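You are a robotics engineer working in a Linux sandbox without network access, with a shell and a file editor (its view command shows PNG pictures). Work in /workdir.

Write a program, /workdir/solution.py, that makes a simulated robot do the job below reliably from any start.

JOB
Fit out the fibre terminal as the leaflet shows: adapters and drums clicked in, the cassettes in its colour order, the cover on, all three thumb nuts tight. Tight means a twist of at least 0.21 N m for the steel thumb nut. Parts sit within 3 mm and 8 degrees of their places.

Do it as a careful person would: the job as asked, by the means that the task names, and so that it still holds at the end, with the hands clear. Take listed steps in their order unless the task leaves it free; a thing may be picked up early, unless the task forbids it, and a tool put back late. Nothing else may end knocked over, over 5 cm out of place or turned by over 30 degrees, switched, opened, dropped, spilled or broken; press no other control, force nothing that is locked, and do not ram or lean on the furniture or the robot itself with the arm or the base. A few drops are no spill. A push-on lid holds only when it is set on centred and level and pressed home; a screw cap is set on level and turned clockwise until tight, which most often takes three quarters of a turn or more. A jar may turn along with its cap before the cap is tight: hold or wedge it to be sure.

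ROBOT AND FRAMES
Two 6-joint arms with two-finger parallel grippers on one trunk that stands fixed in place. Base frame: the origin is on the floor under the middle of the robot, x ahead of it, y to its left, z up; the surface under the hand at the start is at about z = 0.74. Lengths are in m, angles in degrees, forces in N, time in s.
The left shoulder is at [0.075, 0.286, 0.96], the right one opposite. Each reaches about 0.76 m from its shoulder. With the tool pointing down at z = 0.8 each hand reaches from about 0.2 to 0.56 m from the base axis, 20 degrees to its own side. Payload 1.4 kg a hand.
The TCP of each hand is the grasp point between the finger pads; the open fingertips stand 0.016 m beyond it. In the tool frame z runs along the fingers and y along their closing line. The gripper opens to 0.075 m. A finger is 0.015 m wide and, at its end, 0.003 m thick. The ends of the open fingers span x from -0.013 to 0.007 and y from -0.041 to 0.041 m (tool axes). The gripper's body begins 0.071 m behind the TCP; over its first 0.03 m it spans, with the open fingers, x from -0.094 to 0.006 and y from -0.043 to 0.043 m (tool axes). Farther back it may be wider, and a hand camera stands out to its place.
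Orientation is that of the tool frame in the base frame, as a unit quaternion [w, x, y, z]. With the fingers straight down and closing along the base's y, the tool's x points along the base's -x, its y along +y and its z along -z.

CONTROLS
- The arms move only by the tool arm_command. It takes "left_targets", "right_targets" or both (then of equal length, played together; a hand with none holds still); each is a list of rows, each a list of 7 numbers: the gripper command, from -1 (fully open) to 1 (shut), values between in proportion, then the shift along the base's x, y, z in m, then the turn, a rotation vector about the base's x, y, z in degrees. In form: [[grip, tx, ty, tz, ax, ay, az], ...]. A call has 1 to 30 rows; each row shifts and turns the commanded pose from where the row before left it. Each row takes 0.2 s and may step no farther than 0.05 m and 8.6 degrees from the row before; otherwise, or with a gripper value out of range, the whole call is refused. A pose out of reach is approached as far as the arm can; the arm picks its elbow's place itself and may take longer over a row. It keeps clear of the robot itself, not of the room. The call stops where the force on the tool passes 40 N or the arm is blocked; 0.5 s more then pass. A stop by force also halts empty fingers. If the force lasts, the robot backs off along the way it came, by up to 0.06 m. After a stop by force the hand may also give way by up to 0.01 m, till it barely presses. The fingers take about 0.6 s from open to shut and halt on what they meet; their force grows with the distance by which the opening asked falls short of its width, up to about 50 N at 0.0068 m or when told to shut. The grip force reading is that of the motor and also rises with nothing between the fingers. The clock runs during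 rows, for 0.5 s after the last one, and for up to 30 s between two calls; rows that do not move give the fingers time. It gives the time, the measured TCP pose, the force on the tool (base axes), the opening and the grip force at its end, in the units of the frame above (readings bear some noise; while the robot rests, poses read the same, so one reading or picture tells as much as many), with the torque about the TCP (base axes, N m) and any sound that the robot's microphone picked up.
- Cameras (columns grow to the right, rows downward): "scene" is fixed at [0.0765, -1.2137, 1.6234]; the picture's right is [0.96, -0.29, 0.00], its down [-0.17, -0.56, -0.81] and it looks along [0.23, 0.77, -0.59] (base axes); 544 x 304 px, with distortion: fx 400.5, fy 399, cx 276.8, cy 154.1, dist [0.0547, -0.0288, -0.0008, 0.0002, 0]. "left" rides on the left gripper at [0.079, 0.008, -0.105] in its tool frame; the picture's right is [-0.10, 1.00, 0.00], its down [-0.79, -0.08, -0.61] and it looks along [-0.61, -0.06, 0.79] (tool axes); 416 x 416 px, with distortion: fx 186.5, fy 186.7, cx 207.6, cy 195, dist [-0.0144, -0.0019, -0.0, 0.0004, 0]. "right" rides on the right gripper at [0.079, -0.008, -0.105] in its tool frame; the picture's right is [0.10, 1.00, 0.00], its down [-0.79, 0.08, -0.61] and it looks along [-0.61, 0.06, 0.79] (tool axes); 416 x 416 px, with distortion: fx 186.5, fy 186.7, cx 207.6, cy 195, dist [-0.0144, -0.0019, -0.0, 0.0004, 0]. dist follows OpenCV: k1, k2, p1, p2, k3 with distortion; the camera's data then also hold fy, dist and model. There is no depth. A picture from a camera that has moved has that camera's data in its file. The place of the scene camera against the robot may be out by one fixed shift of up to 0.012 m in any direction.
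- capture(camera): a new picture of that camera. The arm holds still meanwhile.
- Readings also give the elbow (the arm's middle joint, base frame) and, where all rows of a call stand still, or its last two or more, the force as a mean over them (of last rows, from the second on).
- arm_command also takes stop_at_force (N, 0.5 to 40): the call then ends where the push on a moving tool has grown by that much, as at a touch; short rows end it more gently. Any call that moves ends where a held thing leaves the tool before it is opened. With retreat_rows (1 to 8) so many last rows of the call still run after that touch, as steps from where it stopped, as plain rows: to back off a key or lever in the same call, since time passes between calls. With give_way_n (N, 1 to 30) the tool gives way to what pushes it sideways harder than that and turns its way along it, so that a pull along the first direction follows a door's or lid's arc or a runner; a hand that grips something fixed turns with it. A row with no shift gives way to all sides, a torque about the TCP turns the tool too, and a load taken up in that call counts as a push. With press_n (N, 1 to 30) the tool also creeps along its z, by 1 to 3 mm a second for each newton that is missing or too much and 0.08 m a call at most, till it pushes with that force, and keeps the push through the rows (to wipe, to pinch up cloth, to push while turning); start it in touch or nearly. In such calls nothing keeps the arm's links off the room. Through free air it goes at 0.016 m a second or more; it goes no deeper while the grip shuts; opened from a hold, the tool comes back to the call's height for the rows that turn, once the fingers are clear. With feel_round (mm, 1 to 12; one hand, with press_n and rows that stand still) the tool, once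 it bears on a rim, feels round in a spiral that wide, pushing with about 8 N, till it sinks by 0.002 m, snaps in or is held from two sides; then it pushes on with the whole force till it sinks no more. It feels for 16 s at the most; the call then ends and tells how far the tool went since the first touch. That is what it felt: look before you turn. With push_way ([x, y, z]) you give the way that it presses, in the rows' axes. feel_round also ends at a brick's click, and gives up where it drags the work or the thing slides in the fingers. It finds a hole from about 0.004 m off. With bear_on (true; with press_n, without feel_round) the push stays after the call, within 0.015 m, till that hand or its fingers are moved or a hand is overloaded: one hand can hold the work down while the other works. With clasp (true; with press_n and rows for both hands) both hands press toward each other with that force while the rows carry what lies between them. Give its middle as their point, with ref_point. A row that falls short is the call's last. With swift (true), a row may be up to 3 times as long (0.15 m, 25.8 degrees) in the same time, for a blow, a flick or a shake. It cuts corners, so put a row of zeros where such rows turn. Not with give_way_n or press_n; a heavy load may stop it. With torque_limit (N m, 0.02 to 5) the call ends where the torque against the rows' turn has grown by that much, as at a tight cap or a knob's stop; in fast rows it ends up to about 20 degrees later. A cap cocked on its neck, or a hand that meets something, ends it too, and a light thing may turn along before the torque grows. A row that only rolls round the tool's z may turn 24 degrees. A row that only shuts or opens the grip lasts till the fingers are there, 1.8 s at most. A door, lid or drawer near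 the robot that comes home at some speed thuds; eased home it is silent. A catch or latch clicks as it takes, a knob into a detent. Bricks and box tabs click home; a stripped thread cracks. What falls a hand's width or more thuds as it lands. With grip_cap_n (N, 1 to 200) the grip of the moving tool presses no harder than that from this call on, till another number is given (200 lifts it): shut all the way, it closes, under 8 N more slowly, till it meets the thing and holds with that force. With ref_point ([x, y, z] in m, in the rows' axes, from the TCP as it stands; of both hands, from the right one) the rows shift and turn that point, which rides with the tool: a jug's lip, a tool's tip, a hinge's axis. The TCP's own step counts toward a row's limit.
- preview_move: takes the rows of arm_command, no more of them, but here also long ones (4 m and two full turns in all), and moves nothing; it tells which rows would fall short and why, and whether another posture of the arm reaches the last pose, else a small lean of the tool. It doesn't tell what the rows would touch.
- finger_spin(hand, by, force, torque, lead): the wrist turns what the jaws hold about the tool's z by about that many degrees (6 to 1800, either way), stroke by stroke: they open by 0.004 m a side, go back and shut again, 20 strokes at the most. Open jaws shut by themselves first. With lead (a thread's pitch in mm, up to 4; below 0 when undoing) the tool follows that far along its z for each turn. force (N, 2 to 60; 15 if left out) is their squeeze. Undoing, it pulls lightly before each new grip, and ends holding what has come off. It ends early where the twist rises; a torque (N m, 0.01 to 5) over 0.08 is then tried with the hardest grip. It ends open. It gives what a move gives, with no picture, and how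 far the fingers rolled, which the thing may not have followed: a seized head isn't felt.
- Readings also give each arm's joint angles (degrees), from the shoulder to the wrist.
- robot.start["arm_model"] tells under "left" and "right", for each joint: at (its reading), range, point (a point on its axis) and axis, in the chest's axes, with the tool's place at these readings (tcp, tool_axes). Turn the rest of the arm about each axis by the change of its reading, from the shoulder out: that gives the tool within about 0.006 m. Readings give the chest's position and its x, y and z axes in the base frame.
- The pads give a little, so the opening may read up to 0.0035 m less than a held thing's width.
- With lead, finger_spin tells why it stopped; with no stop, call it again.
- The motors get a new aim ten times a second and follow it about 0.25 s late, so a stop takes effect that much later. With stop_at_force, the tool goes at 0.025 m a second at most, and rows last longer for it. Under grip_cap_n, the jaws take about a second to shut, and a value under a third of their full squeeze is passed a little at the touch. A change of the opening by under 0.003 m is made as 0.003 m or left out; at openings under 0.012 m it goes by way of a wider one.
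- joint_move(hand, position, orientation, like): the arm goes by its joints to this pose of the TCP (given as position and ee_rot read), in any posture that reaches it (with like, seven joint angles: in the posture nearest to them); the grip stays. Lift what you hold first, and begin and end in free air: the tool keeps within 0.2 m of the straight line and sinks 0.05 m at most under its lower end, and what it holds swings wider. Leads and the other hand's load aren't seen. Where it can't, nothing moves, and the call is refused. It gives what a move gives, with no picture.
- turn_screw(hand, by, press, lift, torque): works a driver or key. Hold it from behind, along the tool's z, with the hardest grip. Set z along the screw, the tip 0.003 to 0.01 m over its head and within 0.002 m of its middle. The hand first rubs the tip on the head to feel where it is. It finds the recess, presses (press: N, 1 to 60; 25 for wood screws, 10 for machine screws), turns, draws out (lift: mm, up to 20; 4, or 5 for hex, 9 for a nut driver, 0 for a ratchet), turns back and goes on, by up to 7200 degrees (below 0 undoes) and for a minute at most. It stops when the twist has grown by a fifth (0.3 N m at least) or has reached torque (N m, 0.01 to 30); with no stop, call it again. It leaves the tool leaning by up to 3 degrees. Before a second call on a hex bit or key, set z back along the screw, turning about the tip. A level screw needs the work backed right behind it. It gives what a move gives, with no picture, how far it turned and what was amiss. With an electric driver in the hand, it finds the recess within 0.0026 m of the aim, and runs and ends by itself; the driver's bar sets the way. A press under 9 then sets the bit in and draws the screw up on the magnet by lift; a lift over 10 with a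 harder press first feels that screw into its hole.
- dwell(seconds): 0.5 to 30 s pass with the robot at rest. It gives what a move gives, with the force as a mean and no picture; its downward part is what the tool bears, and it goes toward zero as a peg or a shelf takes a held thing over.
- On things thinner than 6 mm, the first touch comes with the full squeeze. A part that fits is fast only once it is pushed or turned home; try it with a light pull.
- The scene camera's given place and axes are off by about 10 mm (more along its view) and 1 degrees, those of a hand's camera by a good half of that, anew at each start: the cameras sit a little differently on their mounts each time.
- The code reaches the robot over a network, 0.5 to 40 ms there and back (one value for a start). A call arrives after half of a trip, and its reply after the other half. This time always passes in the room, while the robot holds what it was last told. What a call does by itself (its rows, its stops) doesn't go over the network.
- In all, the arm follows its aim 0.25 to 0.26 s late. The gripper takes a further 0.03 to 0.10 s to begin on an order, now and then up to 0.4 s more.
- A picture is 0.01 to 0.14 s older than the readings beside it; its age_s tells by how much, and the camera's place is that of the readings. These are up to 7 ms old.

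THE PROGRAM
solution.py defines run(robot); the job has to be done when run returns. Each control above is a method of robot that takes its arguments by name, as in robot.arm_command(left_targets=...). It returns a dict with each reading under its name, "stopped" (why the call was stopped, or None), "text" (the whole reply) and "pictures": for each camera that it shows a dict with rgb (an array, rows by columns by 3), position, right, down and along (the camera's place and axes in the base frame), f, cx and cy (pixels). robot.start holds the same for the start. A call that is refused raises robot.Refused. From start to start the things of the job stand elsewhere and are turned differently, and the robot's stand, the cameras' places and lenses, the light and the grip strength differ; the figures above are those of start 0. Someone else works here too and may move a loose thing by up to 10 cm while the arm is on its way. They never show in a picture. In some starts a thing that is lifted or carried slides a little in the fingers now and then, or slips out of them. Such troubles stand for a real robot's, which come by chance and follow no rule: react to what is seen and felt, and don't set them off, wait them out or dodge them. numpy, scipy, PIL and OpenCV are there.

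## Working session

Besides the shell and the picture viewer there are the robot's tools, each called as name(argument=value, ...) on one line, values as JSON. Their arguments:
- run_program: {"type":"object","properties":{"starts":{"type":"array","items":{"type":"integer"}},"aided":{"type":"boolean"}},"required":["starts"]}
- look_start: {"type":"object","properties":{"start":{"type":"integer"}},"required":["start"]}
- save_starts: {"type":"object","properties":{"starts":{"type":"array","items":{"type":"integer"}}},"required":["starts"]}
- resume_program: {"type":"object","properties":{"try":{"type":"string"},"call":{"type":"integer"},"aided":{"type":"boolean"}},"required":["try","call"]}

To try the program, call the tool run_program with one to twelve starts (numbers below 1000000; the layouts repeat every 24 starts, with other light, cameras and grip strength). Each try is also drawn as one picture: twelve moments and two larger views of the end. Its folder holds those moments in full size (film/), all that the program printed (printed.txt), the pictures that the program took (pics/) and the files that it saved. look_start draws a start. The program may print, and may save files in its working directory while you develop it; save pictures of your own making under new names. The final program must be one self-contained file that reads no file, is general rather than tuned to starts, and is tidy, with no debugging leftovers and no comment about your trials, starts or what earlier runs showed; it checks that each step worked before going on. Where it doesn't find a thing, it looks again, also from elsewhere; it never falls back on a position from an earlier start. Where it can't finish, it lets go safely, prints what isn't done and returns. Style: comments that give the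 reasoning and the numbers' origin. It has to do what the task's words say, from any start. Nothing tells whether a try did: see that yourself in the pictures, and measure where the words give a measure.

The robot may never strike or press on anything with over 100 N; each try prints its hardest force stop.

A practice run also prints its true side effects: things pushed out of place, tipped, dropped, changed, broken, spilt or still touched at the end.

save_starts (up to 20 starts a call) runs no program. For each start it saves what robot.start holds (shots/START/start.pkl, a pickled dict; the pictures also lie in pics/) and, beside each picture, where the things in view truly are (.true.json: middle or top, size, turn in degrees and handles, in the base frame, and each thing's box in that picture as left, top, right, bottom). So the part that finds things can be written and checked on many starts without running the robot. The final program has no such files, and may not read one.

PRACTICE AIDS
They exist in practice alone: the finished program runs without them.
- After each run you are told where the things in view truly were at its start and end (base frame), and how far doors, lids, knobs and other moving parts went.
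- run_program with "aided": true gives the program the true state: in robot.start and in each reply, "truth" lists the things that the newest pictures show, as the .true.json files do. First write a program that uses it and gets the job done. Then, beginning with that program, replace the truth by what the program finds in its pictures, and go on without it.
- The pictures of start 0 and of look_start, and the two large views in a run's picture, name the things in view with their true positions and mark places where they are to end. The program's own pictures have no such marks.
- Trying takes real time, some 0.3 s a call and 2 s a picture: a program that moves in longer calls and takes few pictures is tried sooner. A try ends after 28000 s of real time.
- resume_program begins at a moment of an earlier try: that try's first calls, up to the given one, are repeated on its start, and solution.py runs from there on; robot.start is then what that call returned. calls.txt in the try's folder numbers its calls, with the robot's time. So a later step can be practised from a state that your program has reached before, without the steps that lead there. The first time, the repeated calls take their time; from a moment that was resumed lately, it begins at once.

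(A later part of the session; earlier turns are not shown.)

```bash
cd /workdir; cat src/a_base.py src/b_shapes.py src/c_parts.py
```

```text
"""Fit out the fibre terminal in the order of its leaflet.

The arms are soft and their readings are several degrees off, so every part is
measured with a hand camera against the fingers and against the housing, by
fitting the edges of a small solid model. The last millimetre is left to the
arm's own give. Where a seat or a part is out of comfortable reach, the
housing or the part is first slid or passed to a better place.

Lengths are in mm and angles in radians unless a name or a table says degrees.
Axes are those of the robot's base, with z counted from the table top.
"""
import itertools
from collections import Counter, defaultdict, namedtuple

import cv2
import numpy as np
from scipy.optimize import least_squares
from scipy.sparse import csgraph, csr_matrix
from scipy.spatial.transform import Rotation

TABLE = np.array([0.0, 0.0, 740.0])  # the table top in the base frame
DEG = np.pi / 180
UP = np.array([0.0, 0.0, 1.0])


class Trouble(Exception):
    """A step did not work out; the caller may look again and retry."""


# ---------------------------------------------------------------- geometry

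def rot(axis, angle):
    """Turn about x, y or z (0, 1, 2); angle may be an array."""
    angle = np.asarray(angle, float)
    i, j = (axis + 1) % 3, (axis + 2) % 3
    R = np.zeros(angle.shape + (3, 3))
    R[..., axis, axis] = 1
    R[..., i, i] = R[..., j, j] = np.cos(angle)
    R[..., j, i] = np.sin(angle)
    R[..., i, j] = -np.sin(angle)
    return R


def rot_by(vector):
    return cv2.Rodrigues(np.asarray(vector, float))[0]


def rot_vector(R):
    return Rotation.from_matrix(R).as_rotvec()


def frame(p=(0, 0, 0), R=np.eye(3)):
    """Pose matrix, or a stack of them."""
    p = np.asarray(p, float)
    T = np.zeros(np.broadcast_shapes(p.shape[:-1], R.shape[:-2]) + (4, 4))
    T[..., :3, :3], T[..., :3, 3], T[..., 3, 3] = R, p, 1
    return T


def flat(x, y, yaw=0.0, z=0.0):
    """Pose of an upright thing."""
    return frame(np.stack(np.broadcast_arrays(x, y, z), -1), rot(2, yaw))


def yaw_of(T):
    return np.arctan2(T[..., 1, 0], T[..., 0, 0])


def levelled(T, z=0.0):
    return flat(T[0, 3], T[1, 3], yaw_of(T), z)


def inverse(T):
    R = np.swapaxes(T[..., :3, :3], -1, -2)
    return frame(-(R @ T[..., :3, 3:])[..., 0], R)


def apply(T, points):
    """Carry points by a pose, or a list of points by each of many poses."""
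    shift = T[:3, 3] if T.ndim == 2 else T[..., None, :3, 3]
    return np.asarray(points) @ np.swapaxes(T[..., :3, :3], -1, -2) + shift


def moved(T, shift):
    return frame(T[..., :3, 3] + shift, T[..., :3, :3])


def raised(T, height):
    return moved(T, height * UP)


def nudged(T, step):
    """T after a shift and a turn (six numbers) in its own axes."""
    return T @ frame(step[:3], rot_by(step[3:]))


def step_to(A, B):
    """The step for which nudged(A, step) is B."""
    D = inverse(A) @ B
    return np.r_[D[:3, 3], rot_vector(D[:3, :3])]


def between(A, B, share):
    return nudged(A, share * step_to(A, B))


def apart(A, B):
    """Distance of two poses in plan view."""
    return np.hypot(A[..., 0, 3] - B[..., 0, 3], A[..., 1, 3] - B[..., 1, 3])


def wrapped(angle, period=2 * np.pi):
    return (angle + period / 2) % period - period / 2


def span(half, step):
    n = int(round(half / step))
    return np.arange(-n, n + 1) * step


def mesh(*axes):
    return [a.ravel() for a in np.meshgrid(*axes, indexing="ij")]


def around(pose, shifts, turns):
    """The pose shifted along x and y and turned about its vertical, in all combinations."""
    x, y, yaw = mesh(shifts, shifts, np.multiply(turns, DEG))
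    return moved(flat(x, y, yaw) @ frame(R=pose[:3, :3]), pose[:3, 3])


def circle(count):
    """Level unit vectors all round."""
    return rot(2, np.arange(count) * 2 * np.pi / count)[..., 0]


# -------------------------------------------------------------- kinematics

# Link offsets and ranges of robot.start["arm_model"], restated with all joints
# at zero when the arm points straight up and with the right arm's senses.
SHOULDERS = {"left": np.array([60.0, 300, 220]), "right": np.array([60.0, -300, 220])}
AXES = (2, 1, 1, 1, 0, 2)
LINKS = np.array([[0, 0, 0], [20, 0, 0], [0, 0, 264], [-60, 0, 245], [0, 0, 74], [0, 0, 0]])
WRIST_TO_TCP = np.array([44, 0, 166.3])
UPPER_ARM, FOREARM, STRAIGHT_ELBOW = 264, np.hypot(60, 245), np.arctan2(60, 245)
RANGES = np.array([[-148, 148], [-88, 118], [2, 175], [-88, 88], [-88, 88], [-118, 118]]) * DEG


def forward(shoulder, q):
    """Tool pose at joint angles q, and its Jacobian (shift rows, then turn rows)."""
    R, p, axes, pivots = np.eye(3), shoulder, [], []
    for angle, axis, link in zip(q, AXES, LINKS):
        p = p + R @ link
        axes.append(R[:, axis])
        pivots.append(p)
        R = R @ rot(axis, angle)
    p = p + R @ WRIST_TO_TCP
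    return frame(p, R), np.vstack([np.cross(axes, p - np.array(pivots)).T, np.transpose(axes)])


def backward(shoulder, T, least_bend=0.0):
    """Joint angles (elbow up) for tool poses, and by how much the arm is too short.

    Out of reach, the wrist stays on the line from the shoulder to its place.
    """
    R = T[..., :3, :3]
    wrist = T[..., :3, 3] - R @ WRIST_TO_TCP - shoulder
    swing = np.arctan2(wrist[..., 1], wrist[..., 0])
    M = rot(2, -swing) @ R
    pitch = np.arctan2(M[..., 0, 2], M[..., 2, 2]) % (2 * np.pi)
    out = np.hypot(wrist[..., 0], wrist[..., 1]) - LINKS[1, 0] - LINKS[4, 2] * np.sin(pitch)
    up = wrist[..., 2] - LINKS[4, 2] * np.cos(pitch)
    cosine = (out ** 2 + up ** 2 - UPPER_ARM ** 2 - FOREARM ** 2) / (2 * UPPER_ARM * FOREARM)
    bend = np.maximum(np.arccos(np.clip(cosine, -1, 1)), least_bend)
    lift = np.arctan2(out, up) - np.arctan2(FOREARM * np.sin(bend), UPPER_ARM + FOREARM * np.cos(bend))
    elbow = bend + STRAIGHT_ELBOW
    q = np.stack([swing, lift, elbow, pitch - lift - elbow, -np.arcsin(np.clip(M[..., 1, 2], -1, 1)),
                  np.arctan2(M[..., 1, 0], M[..., 1, 1])], -1)
    return q, np.hypot(out, up) - UPPER_ARM - FOREARM


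def pointing(yaw, tilt, roll=0.0):
    """Tool axes with the fingers down, then tipped by tilt towards the heading yaw.

    Without roll the jaws close level and across that heading, and the camera is
    on the side that the fingers point away from.
    """
    return rot(2, yaw) @ rot(1, -np.asarray(tilt)) @ rot(2, roll) @ np.diag([-1.0, 1, -1])


# ------------------------------------------------------------------ shapes

class Shape:
    """A solid of boxes (x0, x1, y0, y1, z0, z1) and upright tubes (x, y, outer radius,
    inner radius, z0, z1), with painted lines (start, end) and points along its edges."""

    def __init__(self, boxes=(), tubes=(), lines=(), spacing=1.5):
        self.boxes = np.sort(np.array(boxes, float).reshape(-1, 3, 2), 2)
        self.tubes = np.array(tubes, float).reshape(-1, 6)
        self.spacing = spacing
        runs = []
        for box, axis in itertools.product(self.boxes, range(3)):
            for corner in itertools.product(*[b[:1] if i == axis else b for i, b in enumerate(box)]):
                runs.append(self._run(corner, corner + np.ptp(box[axis]) * np.eye(3)[axis]))
        for x, y, outer, inner, z0, z1 in self.tubes:
            for r, z in itertools.product([r for r in (outer, inner) if r], (z0, z1)):
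                a = np.linspace(0, 2 * np.pi, max(8, int(2 * np.pi * r / spacing)), endpoint=False)
                c, s = np.cos(a), np.sin(a)
                runs.append(np.c_[x + r * c, y + r * s, 0 * a + z, -s, c, 0 * a])
        runs = [r[self._is_corner(r)] for r in runs]
        self.runs = runs + [self._run(*ends) for ends in np.array(lines, float).reshape(-1, 2, 3)]
        points = np.vstack(self.runs)[:, :3]
        self.low, self.high = points.min(0), points.max(0)
        self.radius = np.hypot(points[:, 0], points[:, 1]).max()

    def _run(self, a, b):
        """Rows of (point, direction) along a straight edge."""
        a, way = np.array(a), np.subtract(b, a)
        length = np.linalg.norm(way)
        n = max(2, round(length / self.spacing))
        return np.c_[a + np.outer((np.arange(n) + 0.5) / n, way), np.tile(way / length, (n, 1))]

    def _is_corner(self, run):
        """An edge shows where one or three of the four quarters round it are solid."""
        u = np.where(abs(run[:, 5:]) > 0.9, [1.0, 0, 0], UP)
        v = np.cross(run[:, 3:], u)
        solid = sum(self.distance(run[:, :3] + a * u + b * v) < 0 for a in (-0.2, 0.2) for b in (-0.2, 0.2))
        return solid % 2 == 1

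    def distance(self, points):
        """How far points lie outside the solid (inside: below zero)."""
        p = points[..., None, :]
        nearest = np.full(points.shape[:-1], np.inf)
        if len(self.boxes):
            gaps = np.maximum(self.boxes[..., 0] - p, p - self.boxes[..., 1])
            outside = np.sqrt((np.maximum(gaps, 0) ** 2).sum(-1))
            nearest = (outside + np.minimum(gaps.max(-1), 0)).min(-1)
        if len(self.tubes):
            x, y, outer, inner, z0, z1 = self.tubes.T
            r = np.hypot(p[..., 0] - x, p[..., 1] - y)
            a = np.maximum(r - outer, np.where(inner > 0, inner - r, -np.inf))
            b = np.maximum(z0 - p[..., 2], p[..., 2] - z1)
            outside = np.hypot(np.maximum(a, 0), np.maximum(b, 0))
            nearest = np.minimum(nearest, (outside + np.minimum(np.maximum(a, b), 0)).min(-1))
        return nearest

    def hides(self, eye, points, grow=-0.1):
        """Which points the solid, grown by so much, hides from the eye."""
        way = points - eye
        way = np.where(abs(way) < 1e-6, 1e-6, way)
        a = (self.boxes[..., 0] - grow - eye) / way[:, None]
        b = (self.boxes[..., 1] + grow - eye) / way[:, None]
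        hidden = (np.maximum(np.minimum(a, b).max(2), 0) < np.minimum(np.maximum(a, b).min(2), 1)).any(1)
        _, _, outer, inner, z0, z1 = self.tubes.T
        off = eye[:2] - self.tubes[:, :2]
        A, B, C = (way[:, :2] ** 2).sum(1)[:, None], way[:, :2] @ off.T, (off ** 2).sum(1)
        root = np.sqrt(np.maximum(B * B - A * (C - (outer + grow) ** 2), 0))
        a, b = (z0 - grow - eye[2]) / way[:, 2:], (z1 + grow - eye[2]) / way[:, 2:]
        enter = np.maximum(np.maximum((-B - root) / A, np.minimum(a, b)), 0)
        leave = np.minimum(np.minimum((-B + root) / A, np.maximum(a, b)), 1)
        widest = np.maximum(C + 2 * B * enter + A * enter ** 2, C + 2 * B * leave + A * leave ** 2)
        bore = np.where(inner > 0, np.maximum(inner - grow, 0), 0)
        return hidden | ((enter < leave) & (widest > bore ** 2)).any(1)

    def edges(self, eye):
        """Points, directions and run numbers of the edges and outlines that the eye sees."""
        runs = list(self.runs)
        for x, y, r, _, z0, z1 in self.tubes:
            towards = np.arctan2(eye[1] - y, eye[0] - x)
            aside = np.arccos(min(1, r / np.hypot(eye[0] - x, eye[1] - y)))
            for a in (towards - aside, towards + aside):
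                foot = np.array([x + r * np.cos(a), y + r * np.sin(a), 0])
                runs.append(self._run(foot + z0 * UP, foot + z1 * UP))
        rows = np.vstack(runs)
        number = np.repeat(np.arange(len(runs)), [len(r) for r in runs])
        seen = ~self.hides(eye, rows[:, :3])
        return rows[seen, :3], rows[seen, 3:], number[seen]


def mirrored(box, x=True, y=True):
    """A box and its mirror images across x = 0 and y = 0."""
    return [np.multiply(box, [a, a, b, b, 1, 1]) for a in (1, -1)[:1 + x] for b in (1, -1)[:1 + y]]


def shifted(boxes, x, y):
    return [np.add(box, [x, x, y, y, 0, 0]) for box in boxes]


def rectangle(x, y, z):
    corners = [(-x, -y, z), (x, -y, z), (x, y, z), (-x, y, z)]
    return list(zip(corners, corners[1:] + corners[:1]))


# All sizes below were measured in close pictures of the hand cameras. A part's
# origin is the middle of its underside, with x along its longer side.

SLOTS = [(-75.8, 6.7)] + [(-44.3 + 37.9 * i, 13.2) for i in range(4)]  # middle, half width
RAIL_Y, STACK, CRADLE, MIDDLE_ROW, POST_X, NOTCHES = -55, (-55, 47), (62, 47), -8, 113, (-70, 0, 70)
HALF_X, HALF_Y, WALL, RIM, FLOOR = 130, 105, 3.4, 32.8, 3.1
LID = 33  # the cover's top, over its own rim
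HANDLE = (-35, 35, -6.8, 6.8, LID, 57)
FINGERTIPS = np.array([[-6.5, 0, 16], [6.5, 0, 16]])  # the ends of a finger's edge, in tool axes


def housing_solids():
    """Boxes and tubes of the housing without its floor; -y is the notched front."""
    inner_x, inner_y = HALF_X - WALL, HALF_Y - WALL
    boxes = mirrored((inner_x, HALF_X, -HALF_Y, HALF_Y, FLOOR, RIM), y=False)
    boxes += [(-inner_x, inner_x, inner_y, HALF_Y, FLOOR, RIM), (-inner_x, inner_x, -HALF_Y, -inner_y, FLOOR, 11)]
    ends = [-inner_x] + [x + side for x in NOTCHES for side in (-11, 11)] + [inner_x]
    boxes += [(a, b, -HALF_Y, -inner_y, 11, RIM) for a, b in zip(ends[::2], ends[1::2])]
    rail = [(-94, 94, -8, 8, FLOOR, 17)]
    ends = [-94] + [x + side * half for x, half in SLOTS for side in (-1, 1)] + [94]
    for a, b in zip(ends[::2], ends[1::2]):
        rail += mirrored((a, b, 1.7, 8, 17, 24), x=False)
    cradle = [(-36, 36, -20, 20, FLOOR, 9)] + mirrored((40.4, 44.8, -16, 16, FLOOR, 15.5), y=False)
    cradle += mirrored((30, 40, 25.3, 30, FLOOR, 15.7))
    tubes = [(*STACK, 2.7, 0, FLOOR, 46.6), (0, MIDDLE_ROW, 14.6, 11.6, FLOOR, 9)]
    for side in (-1, 1):
        tubes += [(STACK[0] + side * 38, STACK[1], 2.7, 0, FLOOR, 42.8), (side * 62, MIDDLE_ROW, 4.8, 0, FLOOR, 18.5),
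                  (side * POST_X, 0, 8, 0, FLOOR, 63), (side * POST_X, 0, 2.7, 0, 63, 74)]
    return boxes + shifted(rail, 0, RAIL_Y) + shifted(cradle, *CRADLE), tubes


def adapter_shape(half, caps):
    boxes = [(-half, half, -13.7, 13.7, 0, 9)] + mirrored((half, half + 4.7, -1.5, 1.5, 0, 9), y=False)
    for x in caps:
        boxes += mirrored((x - 4.4, x + 4.4, 13.7, 18.9, 1, 8), x=False)
    return Shape(boxes, lines=[((-half, y, 9), (half, y, 9)) for y in (-4.25, 4.25)], spacing=1)


def cassette_shape():
    boxes = [(-50, 50, -28, 28, 0, 4)] + mirrored((-50, 50, 25.1, 28, 4, 9), x=False)
    boxes += mirrored((47.1, 50, -25.1, 25.1, 4, 9), y=False)
    return Shape(boxes, [(0, 0, 9.2, 3.7, 4, 8.5)] + [(x, 0, 12.5, 11.1, 4, 7.5) for x in (-29, 29)])


def grommet_shape():
    return Shape([(-10.6, 10.6, -2.1, 2.1, 0, 22)] + mirrored((-14.2, 14.2, 2.1, 7.5, 0, 22), x=False), spacing=1)


def cover_lines():
    """The cover is clear, so its edges are drawn as lines that nothing of it hides."""
    label = np.array(rectangle(30.2, 7.3, LID))
    return np.array([*rectangle(HALF_X, HALF_Y, LID), *label + [0, 84.2, 0], *label - [0, 84.2, 0]])


def closed_shape():
    """The housing with its cover on, without the inner ribs, which barely show through it."""
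    boxes, tubes = housing_solids()
    walls = [box for box in boxes if max(abs(box[0]) - HALF_X, abs(box[1]) - HALF_X, abs(box[2]) - HALF_Y, abs(box[3]) - HALF_Y) == 0]
    boxes = [(-HALF_X, HALF_X, -HALF_Y, HALF_Y, 0, FLOOR), *walls, np.add(HANDLE, [0, 0, 0, 0, RIM, RIM])]
    return Shape(boxes, [tube for tube in tubes if abs(tube[0]) == POST_X], cover_lines() + RIM * UP, spacing=2)


def patch(xs, ys, z):
    return np.transpose(mesh(xs, ys, [z]))


def disc(radius, z):
    return np.vstack([[0, 0, 0], circle(8) * radius / 2, circle(8) * radius]) + z * UP


# Degrees about the jaws' closing line. At 52 the camera would be as low as the fingertips.
TILTS = (-8, 0, 8, 16, 22, 28, 35, 42, 49)


class Hold:
    """A way to hold a part: across width, with the fingers ending tip above its underside.

    It has one tool pose (in the part's axes) for each heading that the part's symmetry
    makes alike. A rough hold is off the middle, or steep, and only serves to fetch the part.
    """

    def __init__(self, width, tip, tilt, headings, at=(0, 0), turn=0, rough=False):
        self.width, self.tip, self.tilt, self.turn = width, tip, tilt, turn
        self.rough = rough or tilt > 35
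        R = pointing(0, tilt * DEG)
        # The middle of the pads' ends comes over the place, their lowest corner to tip.
        position = -R @ [0, 0, 11]
        position[2] = tip - (FINGERTIPS @ R.T)[:, 2].min()
        self.headings = np.multiply(headings, DEG)
        self.pose = flat(*at, turn * DEG) @ frame(position, R)
        self.poses = flat(0, 0, self.headings) @ self.pose


class Kind:
    """A sort of thing. Its marks are points of known colour, the most telling first. Each of
    its grasps is (width, tip, place, turn), the first being the one by which it is fitted.
    Shut fingertips press it home at its button, and draw it along by one of its handles."""

    def __init__(self, name, count, shape, marks=(), grasps=(), hull=None, button=None, handles=None):
        self.name, self.count, self.shape, self.marks = name, count, shape, marks
        self.round = not len(shape.boxes)
        self.height, self.radius = shape.high[2], shape.radius
        self.button = np.array(button or (0, 0, self.height))
        self.handles = np.array(handles or [self.button])
        self.hull = hull or (shape if self.round else Shape([np.c_[shape.low, shape.high]], spacing=20))
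        self.corners = np.array(list(itertools.product(*np.c_[shape.low, shape.high])))
        self.half = shape.high[:2]
        sides = [np.linspace(a, b, int(np.linalg.norm(np.subtract(b, a)) / 12) + 2) for a, b in rectangle(*self.half, 0)]
        self.outline = circle(12) * self.radius if self.round else np.vstack(sides)
        headings = range(0, 360, 15 if self.round else 180)
        self.holds = [Hold(width, tip, tilt, headings, *place, rough=i > 0)
                      for i, (width, tip, *place) in enumerate(grasps) for tilt in TILTS]

    def beyond(self, poses, points):
        """How far, in plan view, points lie outside the footprint at each pose."""
        local = abs(apply(inverse(poses), points)[..., :2])
        if self.round:
            return np.linalg.norm(local, axis=-1) - self.radius
        x, y = np.moveaxis(local - self.half, -1, 0)
        return np.hypot(np.maximum(x, 0), np.maximum(y, 0)) + np.minimum(np.maximum(x, y), 0)


def adapter(colour, count, half, caps):
    marks = [(colour, patch(span(half - 2, 2.2), (-11, -8, 8, 11), 9)), ("pale", patch(span(half - 2, 2.2), [0], 9)),
             ("black", patch(caps, (-16.5, 16.5), 8))]
    return Kind(colour + " adapter", count, adapter_shape(half, caps), marks, [(38, 0)])


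def housing():
    """It is slid by a wall: at the corners' sides, the middles, and between the notches."""
    walls = Shape(*housing_solids(), spacing=20)
    shape = Shape([(-HALF_X, HALF_X, -HALF_Y, HALF_Y, 0, FLOOR), *walls.boxes.reshape(-1, 6)], walls.tubes, spacing=2.5)
    kind = Kind("housing", 1, shape, hull=walls)
    places = [((x, HALF_Y - WALL / 2), 0) for x in (-100, -35, 35, 100)] + [((HALF_X - WALL / 2, y), 90) for y in (-65, 65)]
    kind.holds = [Hold(WALL, 16, tilt, (0, 180), at, turn + flip)
                  for at, turn in places for flip in (0, 180) for tilt in (0, 16, 28)]
    return kind


HOUSING = housing()
SINGLE, TWIN = adapter("blue", 1, 6.4, [0]), adapter("green", 4, 12.9, [-6.4, 6.4])
SPLITTER = Kind("splitter", 1, Shape([(-40, 40, -25, 25, 0, 12)], lines=rectangle(32, 10.9, 12)),
                [("pale", patch(span(29, 9.7), (-8.5, 8.5), 12)), ("black", patch(span(36, 12), (-21, -16, 16, 21), 12))],
                [(50, 0), (50, 0, (-25, 0))], handles=[(-28, 0, 12), (28, 0, 12)])
CASSETTES = [Kind(colour + " cassette", 1, cassette_shape(), [(colour, patch(span(47, 15.7), span(25, 12.5), 7))],
                  [(56, 0), (56, 0, (-35, 0))], button=(20, 18, 4), handles=[(-29, 0, 4), (29, 0, 4)])
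             for colour in ("blue", "orange", "green", "brown")]  # from the bottom up, as in the leaflet
NUT = Kind("thumb nut", 3, Shape(tubes=[(0, 0, 14, 0, 0, 15)], spacing=1), [("steel", disc(11, 15))], [(28, 3)])
CAPSULE = Kind("capsule", 1, Shape(tubes=[(0, 0, 11, 0, 0, 23), (0, 0, 11.2, 0, 23, 30)], spacing=1),
               [("orange", disc(8, 30))], [(22, 12)])
DRUM = Kind("drum", 2, Shape(tubes=[(0, 0, 14.5, 0, 0, 19.4), (0, 0, 16.4, 12.1, 19.4, 22)], spacing=1),
            [("yellow", disc(14, 22))], [(32, 7), (32, 13)])
GROMMET = Kind("grommet", 3, grommet_shape(), [("black", np.transpose(mesh(span(12, 6), (-5, 5), (2, 20))))],
               [(15, 6), (15, 12, (-8, 0)), (29, 12, (0, 0), 90)])
CLOSED = closed_shape()
COVER = Kind("cover", 1, Shape([HANDLE], lines=[*cover_lines(), *rectangle(HALF_X, HALF_Y, 0)], spacing=2),
             [("yellow", patch(span(27, 6.75), (80, 89), LID)), ("yellow", patch(span(27, 6.75), (-80, -89), LID)),
              ("pale", patch(span(30, 10), (-3, 3), 57))],
             [(14, LID + 3)], hull=Shape([(-HALF_X, HALF_X, -HALF_Y, HALF_Y, 0, LID), HANDLE], spacing=15),
             handles=[(0, -80, LID), (0, 80, LID), (-90, 0, LID), (90, 0, LID)])
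BY_HANDLE = [Hold(14, RIM + LID + 4, tilt, (0, 180)) for tilt in (0, 16, 28)]  # holds on the closed housing
KINDS = [COVER, SPLITTER, *CASSETTES, TWIN, SINGLE, DRUM, CAPSULE, GROMMET, NUT]

# What stays put: the strip that the adapters lie on, the leaflet on its easel (which leans
# back by 25 degrees from its front, -y), and the beam that carries the arms.
STRIP = Kind("strip", 1, Shape([(-130, 130, -7, 7, 0, 8)], spacing=2), [("black", patch(span(126, 6), (-4, 4), 8))])
EASEL = Shape([(-225, 225, 0.36 * z - 85, 85, z, z + 40) for z in range(0, 320, 40)], spacing=200)
LEAFLET = Kind("leaflet", 1, EASEL, hull=EASEL)
TRUNK = Kind("trunk", 1, Shape([(-135, 135, -380, 380, 0, 165)], spacing=200))


class Seat:
    """Where a part belongs in the housing. Its underside meets the guides at the height
    entry. It is pressed home with push (N), or, without one, till it clicks."""

    def __init__(self, name, kind, x, y, z, entry, push=None):
        self.name, self.kind, self.pose, self.push = name, kind, frame([x, y, z]), push
        self.depth = entry - z
        self.thing, self.fast = None, False


def leaflet_steps():
    """The seats of steps 2 to 10 of the leaflet; within each list the order is free."""
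    sides = (("left", -1), ("right", 1))
    return [
        [Seat(f"adapter {i + 1}", TWIN if i else SINGLE, x, RAIL_Y, 17, 24) for i, (x, _) in enumerate(SLOTS)],
        [Seat("splitter", SPLITTER, *CRADLE, 9, 16, 10)],
        *[[Seat(kind.name, kind, *STACK, FLOOR + 9 * i, 46, 6)] for i, kind in enumerate(CASSETTES)],
        [Seat("stack nut", NUT, *STACK, FLOOR + 36, 46.6, 4)],
        [Seat("capsule", CAPSULE, 0, MIDDLE_ROW, FLOOR, 9, 8)]
        + [Seat(f"{name} drum", DRUM, 62 * side, MIDDLE_ROW, FLOOR, 18.5) for name, side in sides],
        [Seat(f"grommet {i + 1}", GROMMET, x, WALL / 2 - HALF_Y, 11, RIM, 12) for i, x in enumerate(NOTCHES)],
        [Seat("cover", COVER, 0, 0, RIM, 44, 14)],
        [Seat(f"{name} cover nut", NUT, POST_X * side, 0, RIM + LID, 74, 4) for name, side in sides],
    ]


# The hand, in tool axes. At these depths z a finger runs from its front face back
# to the given x and is so thick; measured in pictures of one hand by the other.
FINGER_Z = np.array([16, 6, -5, -12, -22, -31, -44, -52])
FINGER_BACK = np.array([-6.5, -16, -27, -35, -47, -62, -96, -96])
FINGER_THICK = np.array([2.8, 4.5, 6.4, 7.6, 11.7, 15.5, 21.5, 24])
FINGER_FRONT = 6.8
BODY = [(-96, 10, -48, 48, -101, -62), (-76, -12, -32, 32, -170, -101)]
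# The outline of a finger as its own camera sees it: x, y beyond half the opening, z.
FINGER_OUTLINE = np.array([(-39.9, 1.9, -23), (-22.8, 0.5, -5), (-5.5, 0.3, 16), (6.5, 0.3, 16),
                           (6.5, 2.8, 16), (7, 7.4, -11.5), (7.1, 11.7, -22), (7, 19.4, -40)])
TIP = frame([0, 0, 16])


def hand_pieces(opening):
    """Corner points of convex pieces that together make up the hand."""
    pieces = [list(itertools.product(*np.reshape(box, (3, 2)))) for box in BODY]
    for side in (-1, 1):
        levels = [[(x, side * (opening / 2 + y), z) for x in (FINGER_FRONT, back) for y in (0, thick)]
                  for z, back, thick in zip(FINGER_Z, FINGER_BACK, FINGER_THICK)]
        levels.append([(x, y, -70) for x, y, _ in levels[-1]])
        pieces += [lower + upper for lower, upper in zip(levels, levels[1:])]
    return np.array(pieces, float)


def hand_points(opening, mount):
    """Points over the hand's surface, closest together near the fingertips."""
    points = []
    for z in (16, 12, 7, 1, -6, -14, -23, -33, -44, -54):
        back, thick = (np.interp(-z, -FINGER_Z, table) for table in (FINGER_BACK, FINGER_THICK))
        for x in np.linspace(back, FINGER_FRONT, int((FINGER_FRONT - back) / (6 - z / 8)) + 2):
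            points += [(x, side * (opening / 2 + y), z) for side in (-1, 1) for y in (0, thick)]
    for box in BODY:
        points += itertools.product(np.linspace(*box[:2], 5), np.linspace(*box[2:4], 5), box[5:])
    # The camera is a 20 mm cube just behind its lens, on a stick from the motor.
    cube = apply(mount, list(itertools.product((-11, 0, 11), (-11, 0, 11), (-22, 0))))
    return np.vstack([points, cube, np.linspace((-12, 0, -120), cube.mean(0), 6)])
```

```bash
cd /workdir; cat src/d_vision.py src/e_arm.py
```

```text
# ---------------------------------------------------------------- pictures

# Spreads (mm, radians) of what is known about a pose before a picture is fitted.
UNKNOWN = np.array([50, 50, 50, 0.3, 0.3, 0.3])
STANDING = np.array([50, 50, 1.0, 0.004, 0.004, 1.0])
LEANING = np.array([50, 50, 1.0, 0.15, 0.15, 1.0])
TABLE_COLOUR = np.array([160.0, 183, 190])  # in white light
# What will do to know a part again from close by, where the hand shades it and steel mirrors the hand.
AKIN = dict(orange="warm", brown="warm", yellow="warm", steel="grey")


class Shot:
    """One picture of a hand camera, with the state of its arm."""

    def __init__(self, picture, arm):
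        self.rgb = np.ascontiguousarray(picture["rgb"])
        self.size = np.array(self.rgb.shape[1::-1])
        self.focal = np.array([picture["f"], picture["fy"]])
        self.centre = np.array([picture["cx"], picture["cy"]])
        self.lens = np.array(picture["dist"], float)
        self.arm, self.q, self.opening = arm, arm.q.copy(), arm.opening
        self.refresh()

    def refresh(self):
        """Work out the camera's place anew, from what is now known about the arm."""
        self.tool = self.arm.true_pose(self.q)
        self.pose = self.tool @ self.arm.mount
        self._fingers = self._grain = self._image = self._colours = None

    @property
    def image(self):
        if self._image is None:
            self._image = cv2.GaussianBlur(self.rgb.astype(np.float32), (0, 0), 0.6)
        return self._image

    @property
    def fingers(self):
        """Mask of the pixels that the hand itself takes up."""
        if self._fingers is None:
            mask = np.zeros(self.rgb.shape[:2], np.uint8)
            for piece in hand_pieces(self.opening):
                corners = np.clip(self.pixels(apply(self.tool, piece)), -2000, 2000)
                cv2.fillConvexPoly(mask, cv2.convexHull((corners * 8).astype(np.int32)), 1, shift=3)
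            self._fingers = cv2.dilate(mask, np.ones((3, 3))) > 0
        return self._fingers

    @property
    def grain(self):
        """Edge normals as complex numbers of twice their angle, of size near 1 at a clear edge."""
        if self._grain is None:
            gx, gy = (cv2.Sobel(self.image, -1, *d, scale=1 / 8) for d in ((1, 0), (0, 1)))
            xx, yy, xy = (cv2.GaussianBlur(g.mean(2), (0, 0), 0.5) for g in (gx * gx, gy * gy, gx * gy))
            faint = 4.0  # grey levels a pixel; the grain of a bare surface stays below it
            self._grain = (xx - yy + 2j * xy) / (xx + yy + faint ** 2) * ~self.fingers
        return self._grain

    @property
    def colours(self):
        """Masks of the colours, judged against the blue of the table to undo cast and exposure.

        The limits part the clusters that the parts' pixels form, from full glare to shade.
        """
        if self._colours is None:
            light = np.log(self.image + 10)
            ground = patch(np.arange(300, 760, 8), span(560, 8), 0)
            ground = ground[self.shows(ground) & (np.linalg.norm(ground - self.pose[:3, 3], axis=1) < 2 * self.pose[2, 3])]
            u, v = self.pixels(ground).astype(int).T
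            r, g, b = light[v, u].T
            table = light[v, u][(b - r > 0.07) & (b - r < 0.4) & (abs(2 * g - r - b - 0.07) < 0.1) & (g > 4.5)]
            if len(table) > 150:
                self.arm.table_colour = np.median(table[table[:, 1] >= np.percentile(table[:, 1], 40)], 0)
            r, g, b = np.moveaxis(light - self.arm.table_colour, -1, 0)
            cool, lime, bright = b - r, g - (r + b) / 2, (r + g + b) / 3
            warm = cool < -0.32
            green = ~warm & (lime > 0.09 + 0.3 * np.maximum(cool, 0))
            blue = ~green & (cool > 0.03) & ((lime < 0.12 * cool - 0.045) | (cool > 0.5))
            R, G, B = np.moveaxis(np.exp(light - self.arm.table_colour) * TABLE_COLOUR, -1, 0)
            yellow = warm & (G - B > 0.62 * (R - B)) & (bright > 0.1 + 0.6 * cool)
            red, dull = (cool < -0.38) & ~yellow, bright < 0.45 * cool - 0.03
            plain = ~green & ~blue & (cool > -0.38)
            self._colours = dict(
                green=green, blue=blue, yellow=yellow, orange=red & ~dull, brown=red & dull,
                black=plain & (bright < np.where(cool < -0.06, -0.28, -0.6)),
                pale=plain & ~yellow & (cool < -0.09) & (bright > -0.28),
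                table=plain & (cool > -0.08) & (bright > -0.45))
            self._colours.update(steel=self._colours["pale"], warm=warm, grey=plain & (cool < -0.07))
        return self._colours

    def pixels(self, points):
        local = (points - self.pose[:3, 3]) @ self.pose[:3, :3]
        depth = np.maximum(local[..., 2], 1.0)
        x, y = local[..., 0] / depth, local[..., 1] / depth
        r = np.minimum(x * x + y * y, 4)
        k1, k2, p1, p2 = self.lens[:4]
        gain = 1 + k1 * r + k2 * r * r
        u = x * gain + 2 * p1 * x * y + p2 * (r + 2 * x * x)
        v = y * gain + 2 * p2 * x * y + p1 * (r + 2 * y * y)
        return np.stack([u, v], -1) * self.focal + self.centre

    def plan_view(self, xs, ys, z):
        """The picture laid on a level grid, and where the grid is in free view."""
        points = np.stack(np.broadcast_arrays(xs[:, None], ys, z), -1)
        return self.sample(self.pixels(points)), self.shows(points)

    def sample(self, uv, image=None):
        return cv2.remap(self.image if image is None else image, uv.astype(np.float32), None,
                         cv2.INTER_CUBIC, borderMode=cv2.BORDER_REPLICATE)

    def shows(self, points, others=()):
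        """Which points are in the picture and hidden neither by the hand nor by other things."""
        uv = self.pixels(points)
        seen = (uv > 2).all(-1) & (uv < self.size - 3).all(-1)
        u, v = np.rint(uv[seen]).astype(int).T
        seen[seen] = ~self.fingers[v, u]
        for shape, pose in others:
            back = inverse(pose)
            seen[seen] = ~shape.hides(apply(back, self.pose[:3, 3]), apply(back, points[seen]), 0.3)
        return seen

    def visible(self, shape, pose, others=()):
        edges = shape.edges(apply(inverse(pose), self.pose[:3, 3]))
        seen = self.shows(apply(pose, edges[0]), others)
        return [part[seen] for part in edges]

    def normals(self, pose, points, ways):
        """Pixels of edge points, the edges' normals there, and pixels per mm along them."""
        uv = self.pixels(apply(pose, points))
        along = self.pixels(apply(pose, points + ways)) - uv
        scale = np.linalg.norm(along, axis=-1) + 1e-9
        return uv, along[..., ::-1] * [-1, 1] / scale[..., None], scale

    def measure(self, pose, points, ways, runs, radius):
        """For each edge point: how far the picture's edge lies off it (pixels), the weight
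        of that finding, and how the point moves across its edge with a step of the pose."""
        uv, normal, scale = self.normals(pose, points, ways)
        offsets = span(radius + 0.5, 0.5)
        profile = self.sample(uv[:, None] + normal[:, None] * offsets[:, None])
        slope, offsets = profile[:, 2:] - profile[:, :-2], offsets[1:-1]
        # Averaging with the neighbours on the same edge brings out faint edges.
        joined = (runs[1:] == runs[:-1]).astype(np.float32)
        total = slope.copy()
        total[1:] += slope[:-1] * joined[:, None, None]
        total[:-1] += slope[1:] * joined[:, None, None]
        g = np.sqrt((total ** 2).mean(2)) / (1 + np.r_[0, joined] + np.r_[joined, 0])[:, None]
        peak = (g[:, 1:-1] >= g[:, :-2]) & (g[:, 1:-1] > np.maximum(g[:, 2:], 2))
        appeal = peak * np.sqrt(g[:, 1:-1]) * np.exp(-0.5 * (offsets[1:-1] / (0.6 * radius)) ** 2)
        best, row, found = appeal.argmax(1) + 1, np.arange(len(g)), peak.any(1)
        a, b, c = g[row, best - 1], g[row, best], g[row, best + 1]
        off = found * (offsets[best] + 0.25 * (a - c) / np.minimum(a - 2 * b + c, -1e-6))
        weight = found * np.minimum(b / 20, 1) * np.minimum(scale, 1)
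        relative = inverse(self.pose) @ pose
        local = apply(relative, points)
        pull = normal * self.focal / local[:, 2:]
        pull = np.c_[pull, -(pull * local[:, :2]).sum(1) / local[:, 2]] @ relative[:3, :3]
        return off, weight, np.c_[pull, np.cross(points, pull)]

    def fit(self, shape, pose, spread, radii=(3, 2, 2, 1.5), others=(), anchor=None):
        """The pose near the given one that lays the shape's edges on the picture's, and the
        share of its edge points that then lie within 0.8 pixel of one."""
        anchor = pose if anchor is None else anchor
        prior = np.diag(np.asarray(spread, float) ** -2)
        for i, radius in enumerate(radii):
            if i % 3 == 0:
                edges = self.visible(shape, pose, others)
            if len(edges[0]) < 12:
                return pose, 0.0
            off, weight, J = self.measure(pose, *edges, radius)
            step, back = np.zeros(6), prior @ step_to(pose, anchor)
            for width in (0.6, 0.25, 0.2, 0.2):
                w = weight / (1 + ((off - J @ step) / (radius * width)) ** 2) ** 1.5
                step = np.linalg.solve(J.T @ (J * w[:, None]) + prior, J.T @ (w * off) + back)
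            pose = nudged(pose, step)
        return pose, float(np.mean((abs(off - J @ step) < 0.8) & (weight > 0)))

    def scan(self, shape, poses, others=(), most=160):
        """How well the shape's edges agree with the picture at each of many similar poses."""
        points, ways, _ = self.visible(shape, poses[len(poses) // 2], others)
        if len(points) < 12:
            return np.zeros(len(poses))
        thinned = slice(None, None, len(points) // most + 1)
        uv, normal, _ = self.normals(poses, points[thinned], ways[thinned])
        u, v = np.moveaxis(np.clip(np.rint(uv), 0, self.size - 1).astype(int), -1, 0)
        return (self.grain[v, u] * (normal[..., 0] - 1j * normal[..., 1]) ** 2).real.mean(-1)

    def search(self, shape, poses, spread, others=(), tries=3, radii=(3, 2, 2, 1.5)):
        """Fit from the most promising of many poses; the best result and its share of edges."""
        scores = self.scan(shape, poses, others)
        corners = self.pixels(apply(poses, [shape.low, shape.high])).reshape(len(poses), -1)
        results = []
        for _ in range(tries):
            i = scores.argmax()
            results.append(self.fit(shape, poses[i], spread, radii, others))
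            scores[abs(corners - corners[i]).max(1) < 3] = -1
        return max(results, key=lambda result: result[1])


def best_oblong(field, xs, ys, half, border, yaws):
    """Pose of the oblong that holds most of a field (+1 to -1 on a level grid) and
    has least of it in a border, between the given distances, round it."""
    reach = span(np.hypot(*half) + border[1], xs[1] - xs[0])
    grid = np.stack(np.broadcast_arrays(reach[:, None], reach, 0), -1)
    found = []
    for yaw in np.multiply(yaws, DEG):
        beyond = (abs(grid @ rot(2, yaw))[..., :2] - half).max(-1)
        inside, outside = beyond < 0, (beyond > border[0]) & (beyond < border[1])
        kernel = inside / inside.sum() - 0.7 * outside / outside.sum()
        score = cv2.filter2D(field.astype(np.float32), -1, kernel.astype(np.float32), borderType=cv2.BORDER_CONSTANT)
        i, j = np.unravel_index(score.argmax(), score.shape)
        found.append((score[i, j], xs[i], ys[j], yaw))
    return flat(*max(found)[1:])


def find_housing(shot):
    """The housing's pose in a picture from above, or None.

    It is sought as a pale, colourless oblong on the blue table; the fit of its
    inner ribs and pins then tells it from the leaflet and shows how it is turned.
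    """
    xs, ys = np.arange(200, 900, 6), np.arange(-500, 500, 6)
    view, seen = shot.plan_view(xs, ys, 15)
    blueness = (view[..., 2] - view[..., 0]) / (view.mean(-1) + 10)
    pale = (blueness < np.percentile(blueness[seen], 75) / 3) & (view.min(-1) > 90)
    pale &= np.hypot(xs[:, None] - shot.pose[0, 3], ys - shot.pose[1, 3]) < 1.3 * shot.pose[2, 3] + 150
    guess = best_oblong(np.where(pale, 1, -1) * seen * (xs[:, None] < 800), xs, ys, HOUSING.half, (5, 25), range(0, 180, 6))
    results = [refind_housing(shot, guess @ flat(0, 0, quarter * 90 * DEG), 25, tries=2) for quarter in range(4)]
    # Before calibration the table may seem tipped by 6 degrees and 25 mm too high or low.
    doubts = [sign * size * np.eye(6)[i] for i, size in ((2, 15), (3, 5 * DEG), (4, 5 * DEG)) for sign in (1, -1)]
    for doubt, (pose, _) in itertools.product(doubts, list(results)):
        if max(share for _, share in results) < 0.75:
            results.append(refind_housing(shot, slid_along_view(shot, pose, doubt), 10, tries=1))
    pose, share = max(results, key=lambda result: result[1])
    DEV.fit(shot, 'housing', pose, share, 'find')  #dbg
    return pose if share > 0.7 else None


def slid_along_view(shot, pose, step):
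    """The pose after a step, put back on its line of sight."""
    eye, changed = shot.pose[:3, 3], nudged(pose, step)
    sight = pose[:3, 3] - eye
    return frame(eye + sight * (changed[2, 3] - eye[2]) / sight[2], changed[:3, :3])


def refind_housing(shot, guess, reach, others=(), tries=3, shape=HOUSING.shape):
    """Fit the housing within reach (mm) and reach / 4 degrees of a guess, however it is tipped."""
    poses = around(guess, span(reach, 2.5), span(reach / 4, 1.5))
    return shot.search(shape, poses, UNKNOWN, others, tries, (6, 5, 4, 3, 2, 2, 1.5))


def paint_match(shot, kind, poses, others=(), akin=False):
    """How well the kind's colours lie at each pose, up to 1, and whether it would be in view.

    Its marks should show their colours, and a border round the first should not.
    """
    def share(colour, points):
        seen = shot.shows(points, others)
        u, v = np.moveaxis(np.rint(shot.pixels(points) * seen[..., None]).astype(int), -1, 0)
        mask = shot.colours[AKIN.get(colour, colour) if akin else colour]
        return (mask[v, u] & seen).sum(1) / np.maximum(seen.sum(1), 1), seen.mean(1)

    colour, points = kind.marks[0]
    middle, half = np.r_[points.mean(0)[:2], points[:, 2].max()], np.ptp(points, axis=0) / 2 + 7
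    ways = circle(24) if kind.round else circle(24) / abs(circle(24)).max(1, keepdims=True)
    border, centre = apply(poses, middle + ways * half), apply(poses, [middle])
    # On the camera's side the part's flank shows, so there the border lies at its foot.
    facing = ((border - centre) * (shot.pose[:3, 3] - centre))[..., :2].sum(-1) > 0
    border[..., 2] -= facing * middle[2] * (kind is not COVER)
    shares, seen = np.array([share(colour, apply(poses, points)) for colour, points in kind.marks]).transpose(1, 0, 2)
    spill, border_seen = share(colour, border)
    return (shares[0] + shares.mean(0)) / 2 - 2 * spill, (seen.min(0) > 0.5) & (seen[0] > 0.8) & (border_seen > 0.6)


def best_painted(shot, kind, poses, others=(), akin=False):
    """The middle one of the poses at which the kind's colours lie best, and its match."""
    match = paint_match(shot, kind, poses, others, akin)[0]
    best = np.flatnonzero(match > match.max() - 0.03)
    corners = apply(poses[best], kind.corners).reshape(len(best), -1)
    i = best[np.linalg.norm(corners - corners.mean(0), axis=1).argmin()]
    return poses[i], match[i]


def spot(shot, kind, z, others=()):
    """Poses at the height z where the picture shows the kind's colours, with their matches."""
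    colour, points = kind.marks[0]
    middle = points.mean(0)
    size = np.sqrt(np.prod(np.ptp(points[:, :2], axis=0) + 4))
    reach = span(max(1.3 * shot.pose[2, 3], 280), 2)
    xs, ys = (shot.pose[i, 3] + reach for i in (0, 1))
    grid = np.stack(np.broadcast_arrays(xs[:, None], ys, z + middle[2]), -1)
    mask = shot.sample(shot.pixels(grid), shot.colours[colour].astype(np.float32)) * shot.shows(grid)
    blobs = cv2.GaussianBlur(mask, (0, 0), size / 7) - 0.8 * cv2.GaussianBlur(mask, (0, 0), size / 3.5)
    peaks = np.argwhere((blobs == cv2.dilate(blobs, np.ones((9, 9)))) & (blobs > 0.2))
    found = []
    for i, j in sorted(peaks, key=lambda peak: -blobs[tuple(peak)])[:2 * kind.count + 8]:
        turns = [0] if kind.round else span(175, 7) if kind is COVER else span(85, 15)
        step = max(3, size / 10)
        poses = around(flat(xs[i], ys[j], 0, z), span(max(3 * step, 11), step), turns) @ frame(-middle * [1, 1, 0])
        pose, match = best_painted(shot, kind, poses)
        if match > 0.2:
            poses = around(pose, span(step, step / 3), [0] if kind.round else span(12, 3))
            pose = best_painted(shot, kind, poses)[0]
            match, seen = paint_match(shot, kind, pose[None], others)
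            found += [(match[0], pose)] if seen[0] and match[0] > 0.35 else []
    found.sort(key=lambda spot: -spot[0])
    return [spot for i, spot in enumerate(found) if all(apart(spot[1], p) > 1.4 * kind.radius for _, p in found[:i])]


# -------------------------------------------------------------------- arms

STIFFNESS = np.array([80, 80, 80, 10, 10, 10]) * 1e3  # N mm a radian, from pressing on the table
LEAST_BEND = 22 * DEG  # with a straighter elbow the arm follows its rows late and badly
WIDEST = 75.0
SHUT = 0.0


class Arm:
    """One arm. Its true joint angles are the readings plus offsets that calibration finds."""

    def __init__(self, robot, name):
        self.robot, self.name, self.shoulder = robot, name, SHOULDERS[name]
        self.side = np.sign(self.shoulder[1])
        self.offsets = np.zeros(6)
        self.read(robot.start)
        picture = robot.start["pictures"][name]
        axes = Rotation.from_matrix(np.transpose([picture[k] for k in ("right", "down", "along")]))
        self.lean = np.zeros(3)
        self.bracket = inverse(self.tool) @ frame(np.multiply(picture["position"], 1e3) - TABLE, axes.as_matrix())
        self.aim, self.goal, self.asked = self.q, self.tool, WIDEST
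        self.trim = np.zeros(3)  # shift of the aim that makes up for friction and sag
        self.weight = 0.0  # of what is held, in N
        self.thing = self.hold = self.grip = None  # what is held, how, and its pose in the tool's axes
        self.heard = ""
        self.table_colour = np.log(TABLE_COLOUR)  # as this camera last saw it
        self.in_step = True  # whether the robot's commanded pose is known to be self.aim

    def read(self, reply):
        """Take in the readings. The position has the finest steps, so it is trusted most."""
        w, x, y, z = reply[self.name + "_ee_rot"]
        angles = np.delete(reply[self.name + "_joint angles"], 2) - [0, 0, 0, 0, 90, 0]
        angles = angles * DEG * [-self.side, 1, 1, 1, -self.side, -self.side]
        position = np.multiply(reply[self.name + "_position"], 1e3) - TABLE
        pose, J = forward(self.shoulder, angles)
        turn = rot_vector(Rotation.from_quat([x, y, z, w]).as_matrix() @ pose[:3, :3].T)
        scale = np.r_[[1 / 0.1] * 3, [1 / 0.0006] * 3]  # rounding of the readings: mm, radians
        A, b = J * scale[:, None], np.r_[position - pose[:3, 3], turn] * scale
        self.q = angles + np.linalg.solve(A.T @ A + np.eye(6) / 0.0006 ** 2, A.T @ b)
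        self.opening = reply[self.name + "_grip_width"] * 1e3
        self.force = np.array(reply[self.name + "_contact_force"], float)
        self.moment = np.array(reply[self.name + "_moment"], float)  #dbg

    def true_pose(self, q):
        return forward(self.shoulder, q + self.offsets)[0]

    @property
    def mount(self):
        """The camera's pose in the tool's axes; a lean about the fingertips keeps them where they are seen."""
        return nudged(TIP, np.r_[0, 0, 0, self.lean]) @ inverse(TIP) @ self.bracket

    @property
    def tool(self):
        return self.true_pose(self.q)

    @property
    def load(self):
        """The pose of what is held."""
        return self.tool @ self.grip

    @property
    def wrench(self):
        """Force (N) and torque (N mm) of the tool, from how far the joints trail their aim."""
        J = forward(self.shoulder, self.q + self.offsets)[1]
        return np.linalg.solve(J.T, STIFFNESS * (self.aim - self.q))

    def leeway(self, poses):
        """How far (mm) these poses lie inside the arm's working range.

        The range ends where the elbow is nearly straight, in front of the other arm,
        and 3 degrees before each stop; there a degree counts as 3 mm.
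        """
        q, short = backward(self.shoulder, poses)
        read = q - self.offsets
        stops = np.minimum(read - RANGES[:, 0], RANGES[:, 1] - read).min(-1) / DEG - 3
        slack = (UPPER_ARM + FOREARM) * (1 - np.cos((LEAST_BEND + self.offsets[2]) / 2))
        return np.minimum(np.minimum(3 * stops, -short - slack), poses[..., 1, 3] * self.side + 240)

    def aim_for(self, pose, push=(0, 0, 0), twist=0.0):
        """The reading to ask for so that the tool comes to the pose and pushes with
        that force and that twist (N mm) about the vertical."""
        q = backward(self.shoulder, moved(pose, self.trim), LEAST_BEND + self.offsets[2] - 3 * DEG)[0]
        wrench = np.r_[np.add(push, self.weight * UP), 0, 0, twist]
        aim = q - self.offsets + forward(self.shoulder, q)[1].T @ wrench / STIFFNESS
        return np.clip(aim, RANGES[:, 0] + DEG, RANGES[:, 1] - DEG)

    def take_in(self, reply):
        self.read(reply)
        self.heard += " ".join(line for line in reply["text"].splitlines() if line.startswith("heard"))
        if reply["stopped"]:
            self.aim, self.goal, self.trim, self.in_step = self.q, self.tool, np.zeros(3), False
            raise Trouble(f"the {self.name} arm {reply['stopped']}")

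    def play(self, aims, opening=None, stride=45, **options):
        """Go through the aims by the joints, in rows of at most stride mm, 8 degrees, and 11 at a joint."""
        self.asked = self.asked if opening is None else min(opening, WIDEST)
        rows, last = [], forward(self.shoulder, self.aim)[0]
        for aim in aims:
            for count in itertools.count(int(abs(aim - self.aim).max() / (11 * DEG)) + 1):
                poses = [last] + [forward(self.shoulder, q)[0] for q in np.linspace(self.aim, aim, count + 1)[1:]]
                steps = np.array([np.r_[b[:3, 3] - a[:3, 3], rot_vector(b[:3, :3] @ a[:3, :3].T) / DEG]
                                  for a, b in zip(poses, poses[1:])])
                if (np.linalg.norm(steps.reshape(-1, 2, 3), axis=2) <= [stride, 8.2]).all():
                    break
            rows += [[1 - 2 * self.asked / WIDEST, *(s[:3] / 1e3), *s[3:]] for s in steps]
            self.aim, last = aim, poses[-1]
        for i in range(0, len(rows), 30):
            targets = {self.name + "_targets": np.array(rows[i:i + 30]).tolist()}
            self.take_in(self.robot.arm_command(**targets, **options))

    def line(self, goal, down=0.0, **options):
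        """Move in a straight line, ending with a downward push of so many N."""
        step = step_to(self.goal, goal)
        count = int(max(np.linalg.norm(step[:3]) / 25, np.linalg.norm(step[3:]) / (7 * DEG))) + 1
        shares = np.arange(1, count + 1) / count
        aims = [self.aim_for(between(self.goal, goal, s), -down * UP * (s == 1)) for s in shares]
        self.goal = goal
        self.play(aims, **options)

    def touch(self, goal, down=3.0):
        """Come down onto something at 25 mm a second; four times that may strike with 40 N."""
        self.line(goal, down, stride=5)

    def cross(self, goal, height, fence, opening=None):
        """Go straight up, across by the joints, and straight down to the goal. On the way
        across, the hand and its load stay above the height and short of x = fence."""
        bulk = hand_points(WIDEST, self.mount)
        if self.thing:
            bulk = np.vstack([bulk, apply(self.grip, self.thing.kind.corners)])

        def column(pose):
            rise = max(height - apply(pose, bulk)[:, 2].min(), 0)
            return [raised(pose, z) for z in np.linspace(0, rise, int(np.ceil(rise / 35)) + 1)]

        up, down = column(self.goal), column(goal)[::-1]
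        if not self.in_step:
            self.play([self.aim_for(pose) for pose in up])
            self.fall_in()
            up = up[-1:]
        a, b = (backward(self.shoulder, pose, LEAST_BEND)[0] for pose in (up[-1], down[0]))
        count = int(max(apart(up[-1], down[0]) / 80, abs(b - a).max() / (25 * DEG))) + 1
        across = [column(forward(self.shoulder, q)[0])[-1] for q in np.linspace(a, b, count + 1)[1:-1]]
        across = [moved(pose, [min(fence - apply(pose, bulk)[:, 0].max(), 0), 0, 0]) for pose in across]
        self.goal, self.trim = goal, np.zeros(3)
        self.play([self.aim_for(pose) for pose in up[1:] + across + down + [goal]], opening)

    def fall_in(self):
        """A stop leaves the commanded pose unknown; a joint move to the present aim sets it anew."""
        pose = forward(self.shoulder, self.aim)[0]
        x, y, z, w = Rotation.from_matrix(pose[:3, :3]).as_quat()
        position = ((pose[:3, 3] + TABLE) / 1e3).tolist()
        self.take_in(self.robot.joint_move(hand=self.name, position=position, orientation=[w, x, y, z]))
        self.in_step = True

    def settle(self, goal, within=(1.0, 1.0, 2.0), tries=4, **options):
        """Move to a pose in free air and correct the aim till the readings agree with it."""
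        for _ in range(tries):
            self.line(goal, **options)
            miss = goal[:3, 3] - self.tool[:3, 3]
            if (abs(miss) < within).all():
                break
            self.trim = self.trim + 0.7 * np.clip(miss, -8, 8)

    def jaws(self, opening, **options):
        self.play([self.aim], opening, **options)

    def look(self):
        picture = self.robot.capture(camera=self.name)["pictures"][self.name]
        shot = Shot(picture, self)
        DEV.shot(shot)  #dbg
        return shot

    def find_fingers(self, shots):
        """Set the camera's place on its mount by the outlines of the open fingers.

        It may be 20 mm off, mostly along the view. The fingers are darker than
        nearly anything behind them, so only clear edges count.
        """
        def outline(opening):
            corners = [(FINGER_OUTLINE + [0, opening / 2, 0]) * [1, side, 1] for side in (-1, 1)]
            return Shape(lines=[pair for c in corners for pair in zip(c, c[1:])], spacing=1)

        views = [(shot, outline(shot.opening)) for shot in shots]
        shifts = np.transpose(mesh(span(9, 1), span(9, 1), span(22, 2))) @ self.mount[:3, :3].T
        scores = 0
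        for shot, shape in views[:4]:
            shot.refresh()
            shot.fingers[:] = False
            scores = scores + shot.scan(shape, shot.tool @ frame(shifts), most=60)
        shift = shifts[scores.argmax()]
        for radius in (3, 2, 1.5, 1.5):
            found = []
            for shot, shape in views:
                off, weight, J = shot.measure(shot.tool @ frame(shift), *shape.edges(self.mount[:3, 3]), radius)
                found.append(np.c_[J[:, :3], off, weight ** 2 / (1 + (off / (0.3 * radius)) ** 2)])
            J, off, weight = np.split(np.vstack(found), [3, 4], axis=1)
            shift = shift + np.linalg.solve(J.T @ (J * weight) + 0.01 * np.eye(3), J.T @ (weight * off)).ravel()
        self.bracket = moved(self.bracket, -shift)
        for shot in shots:
            shot.refresh()
```

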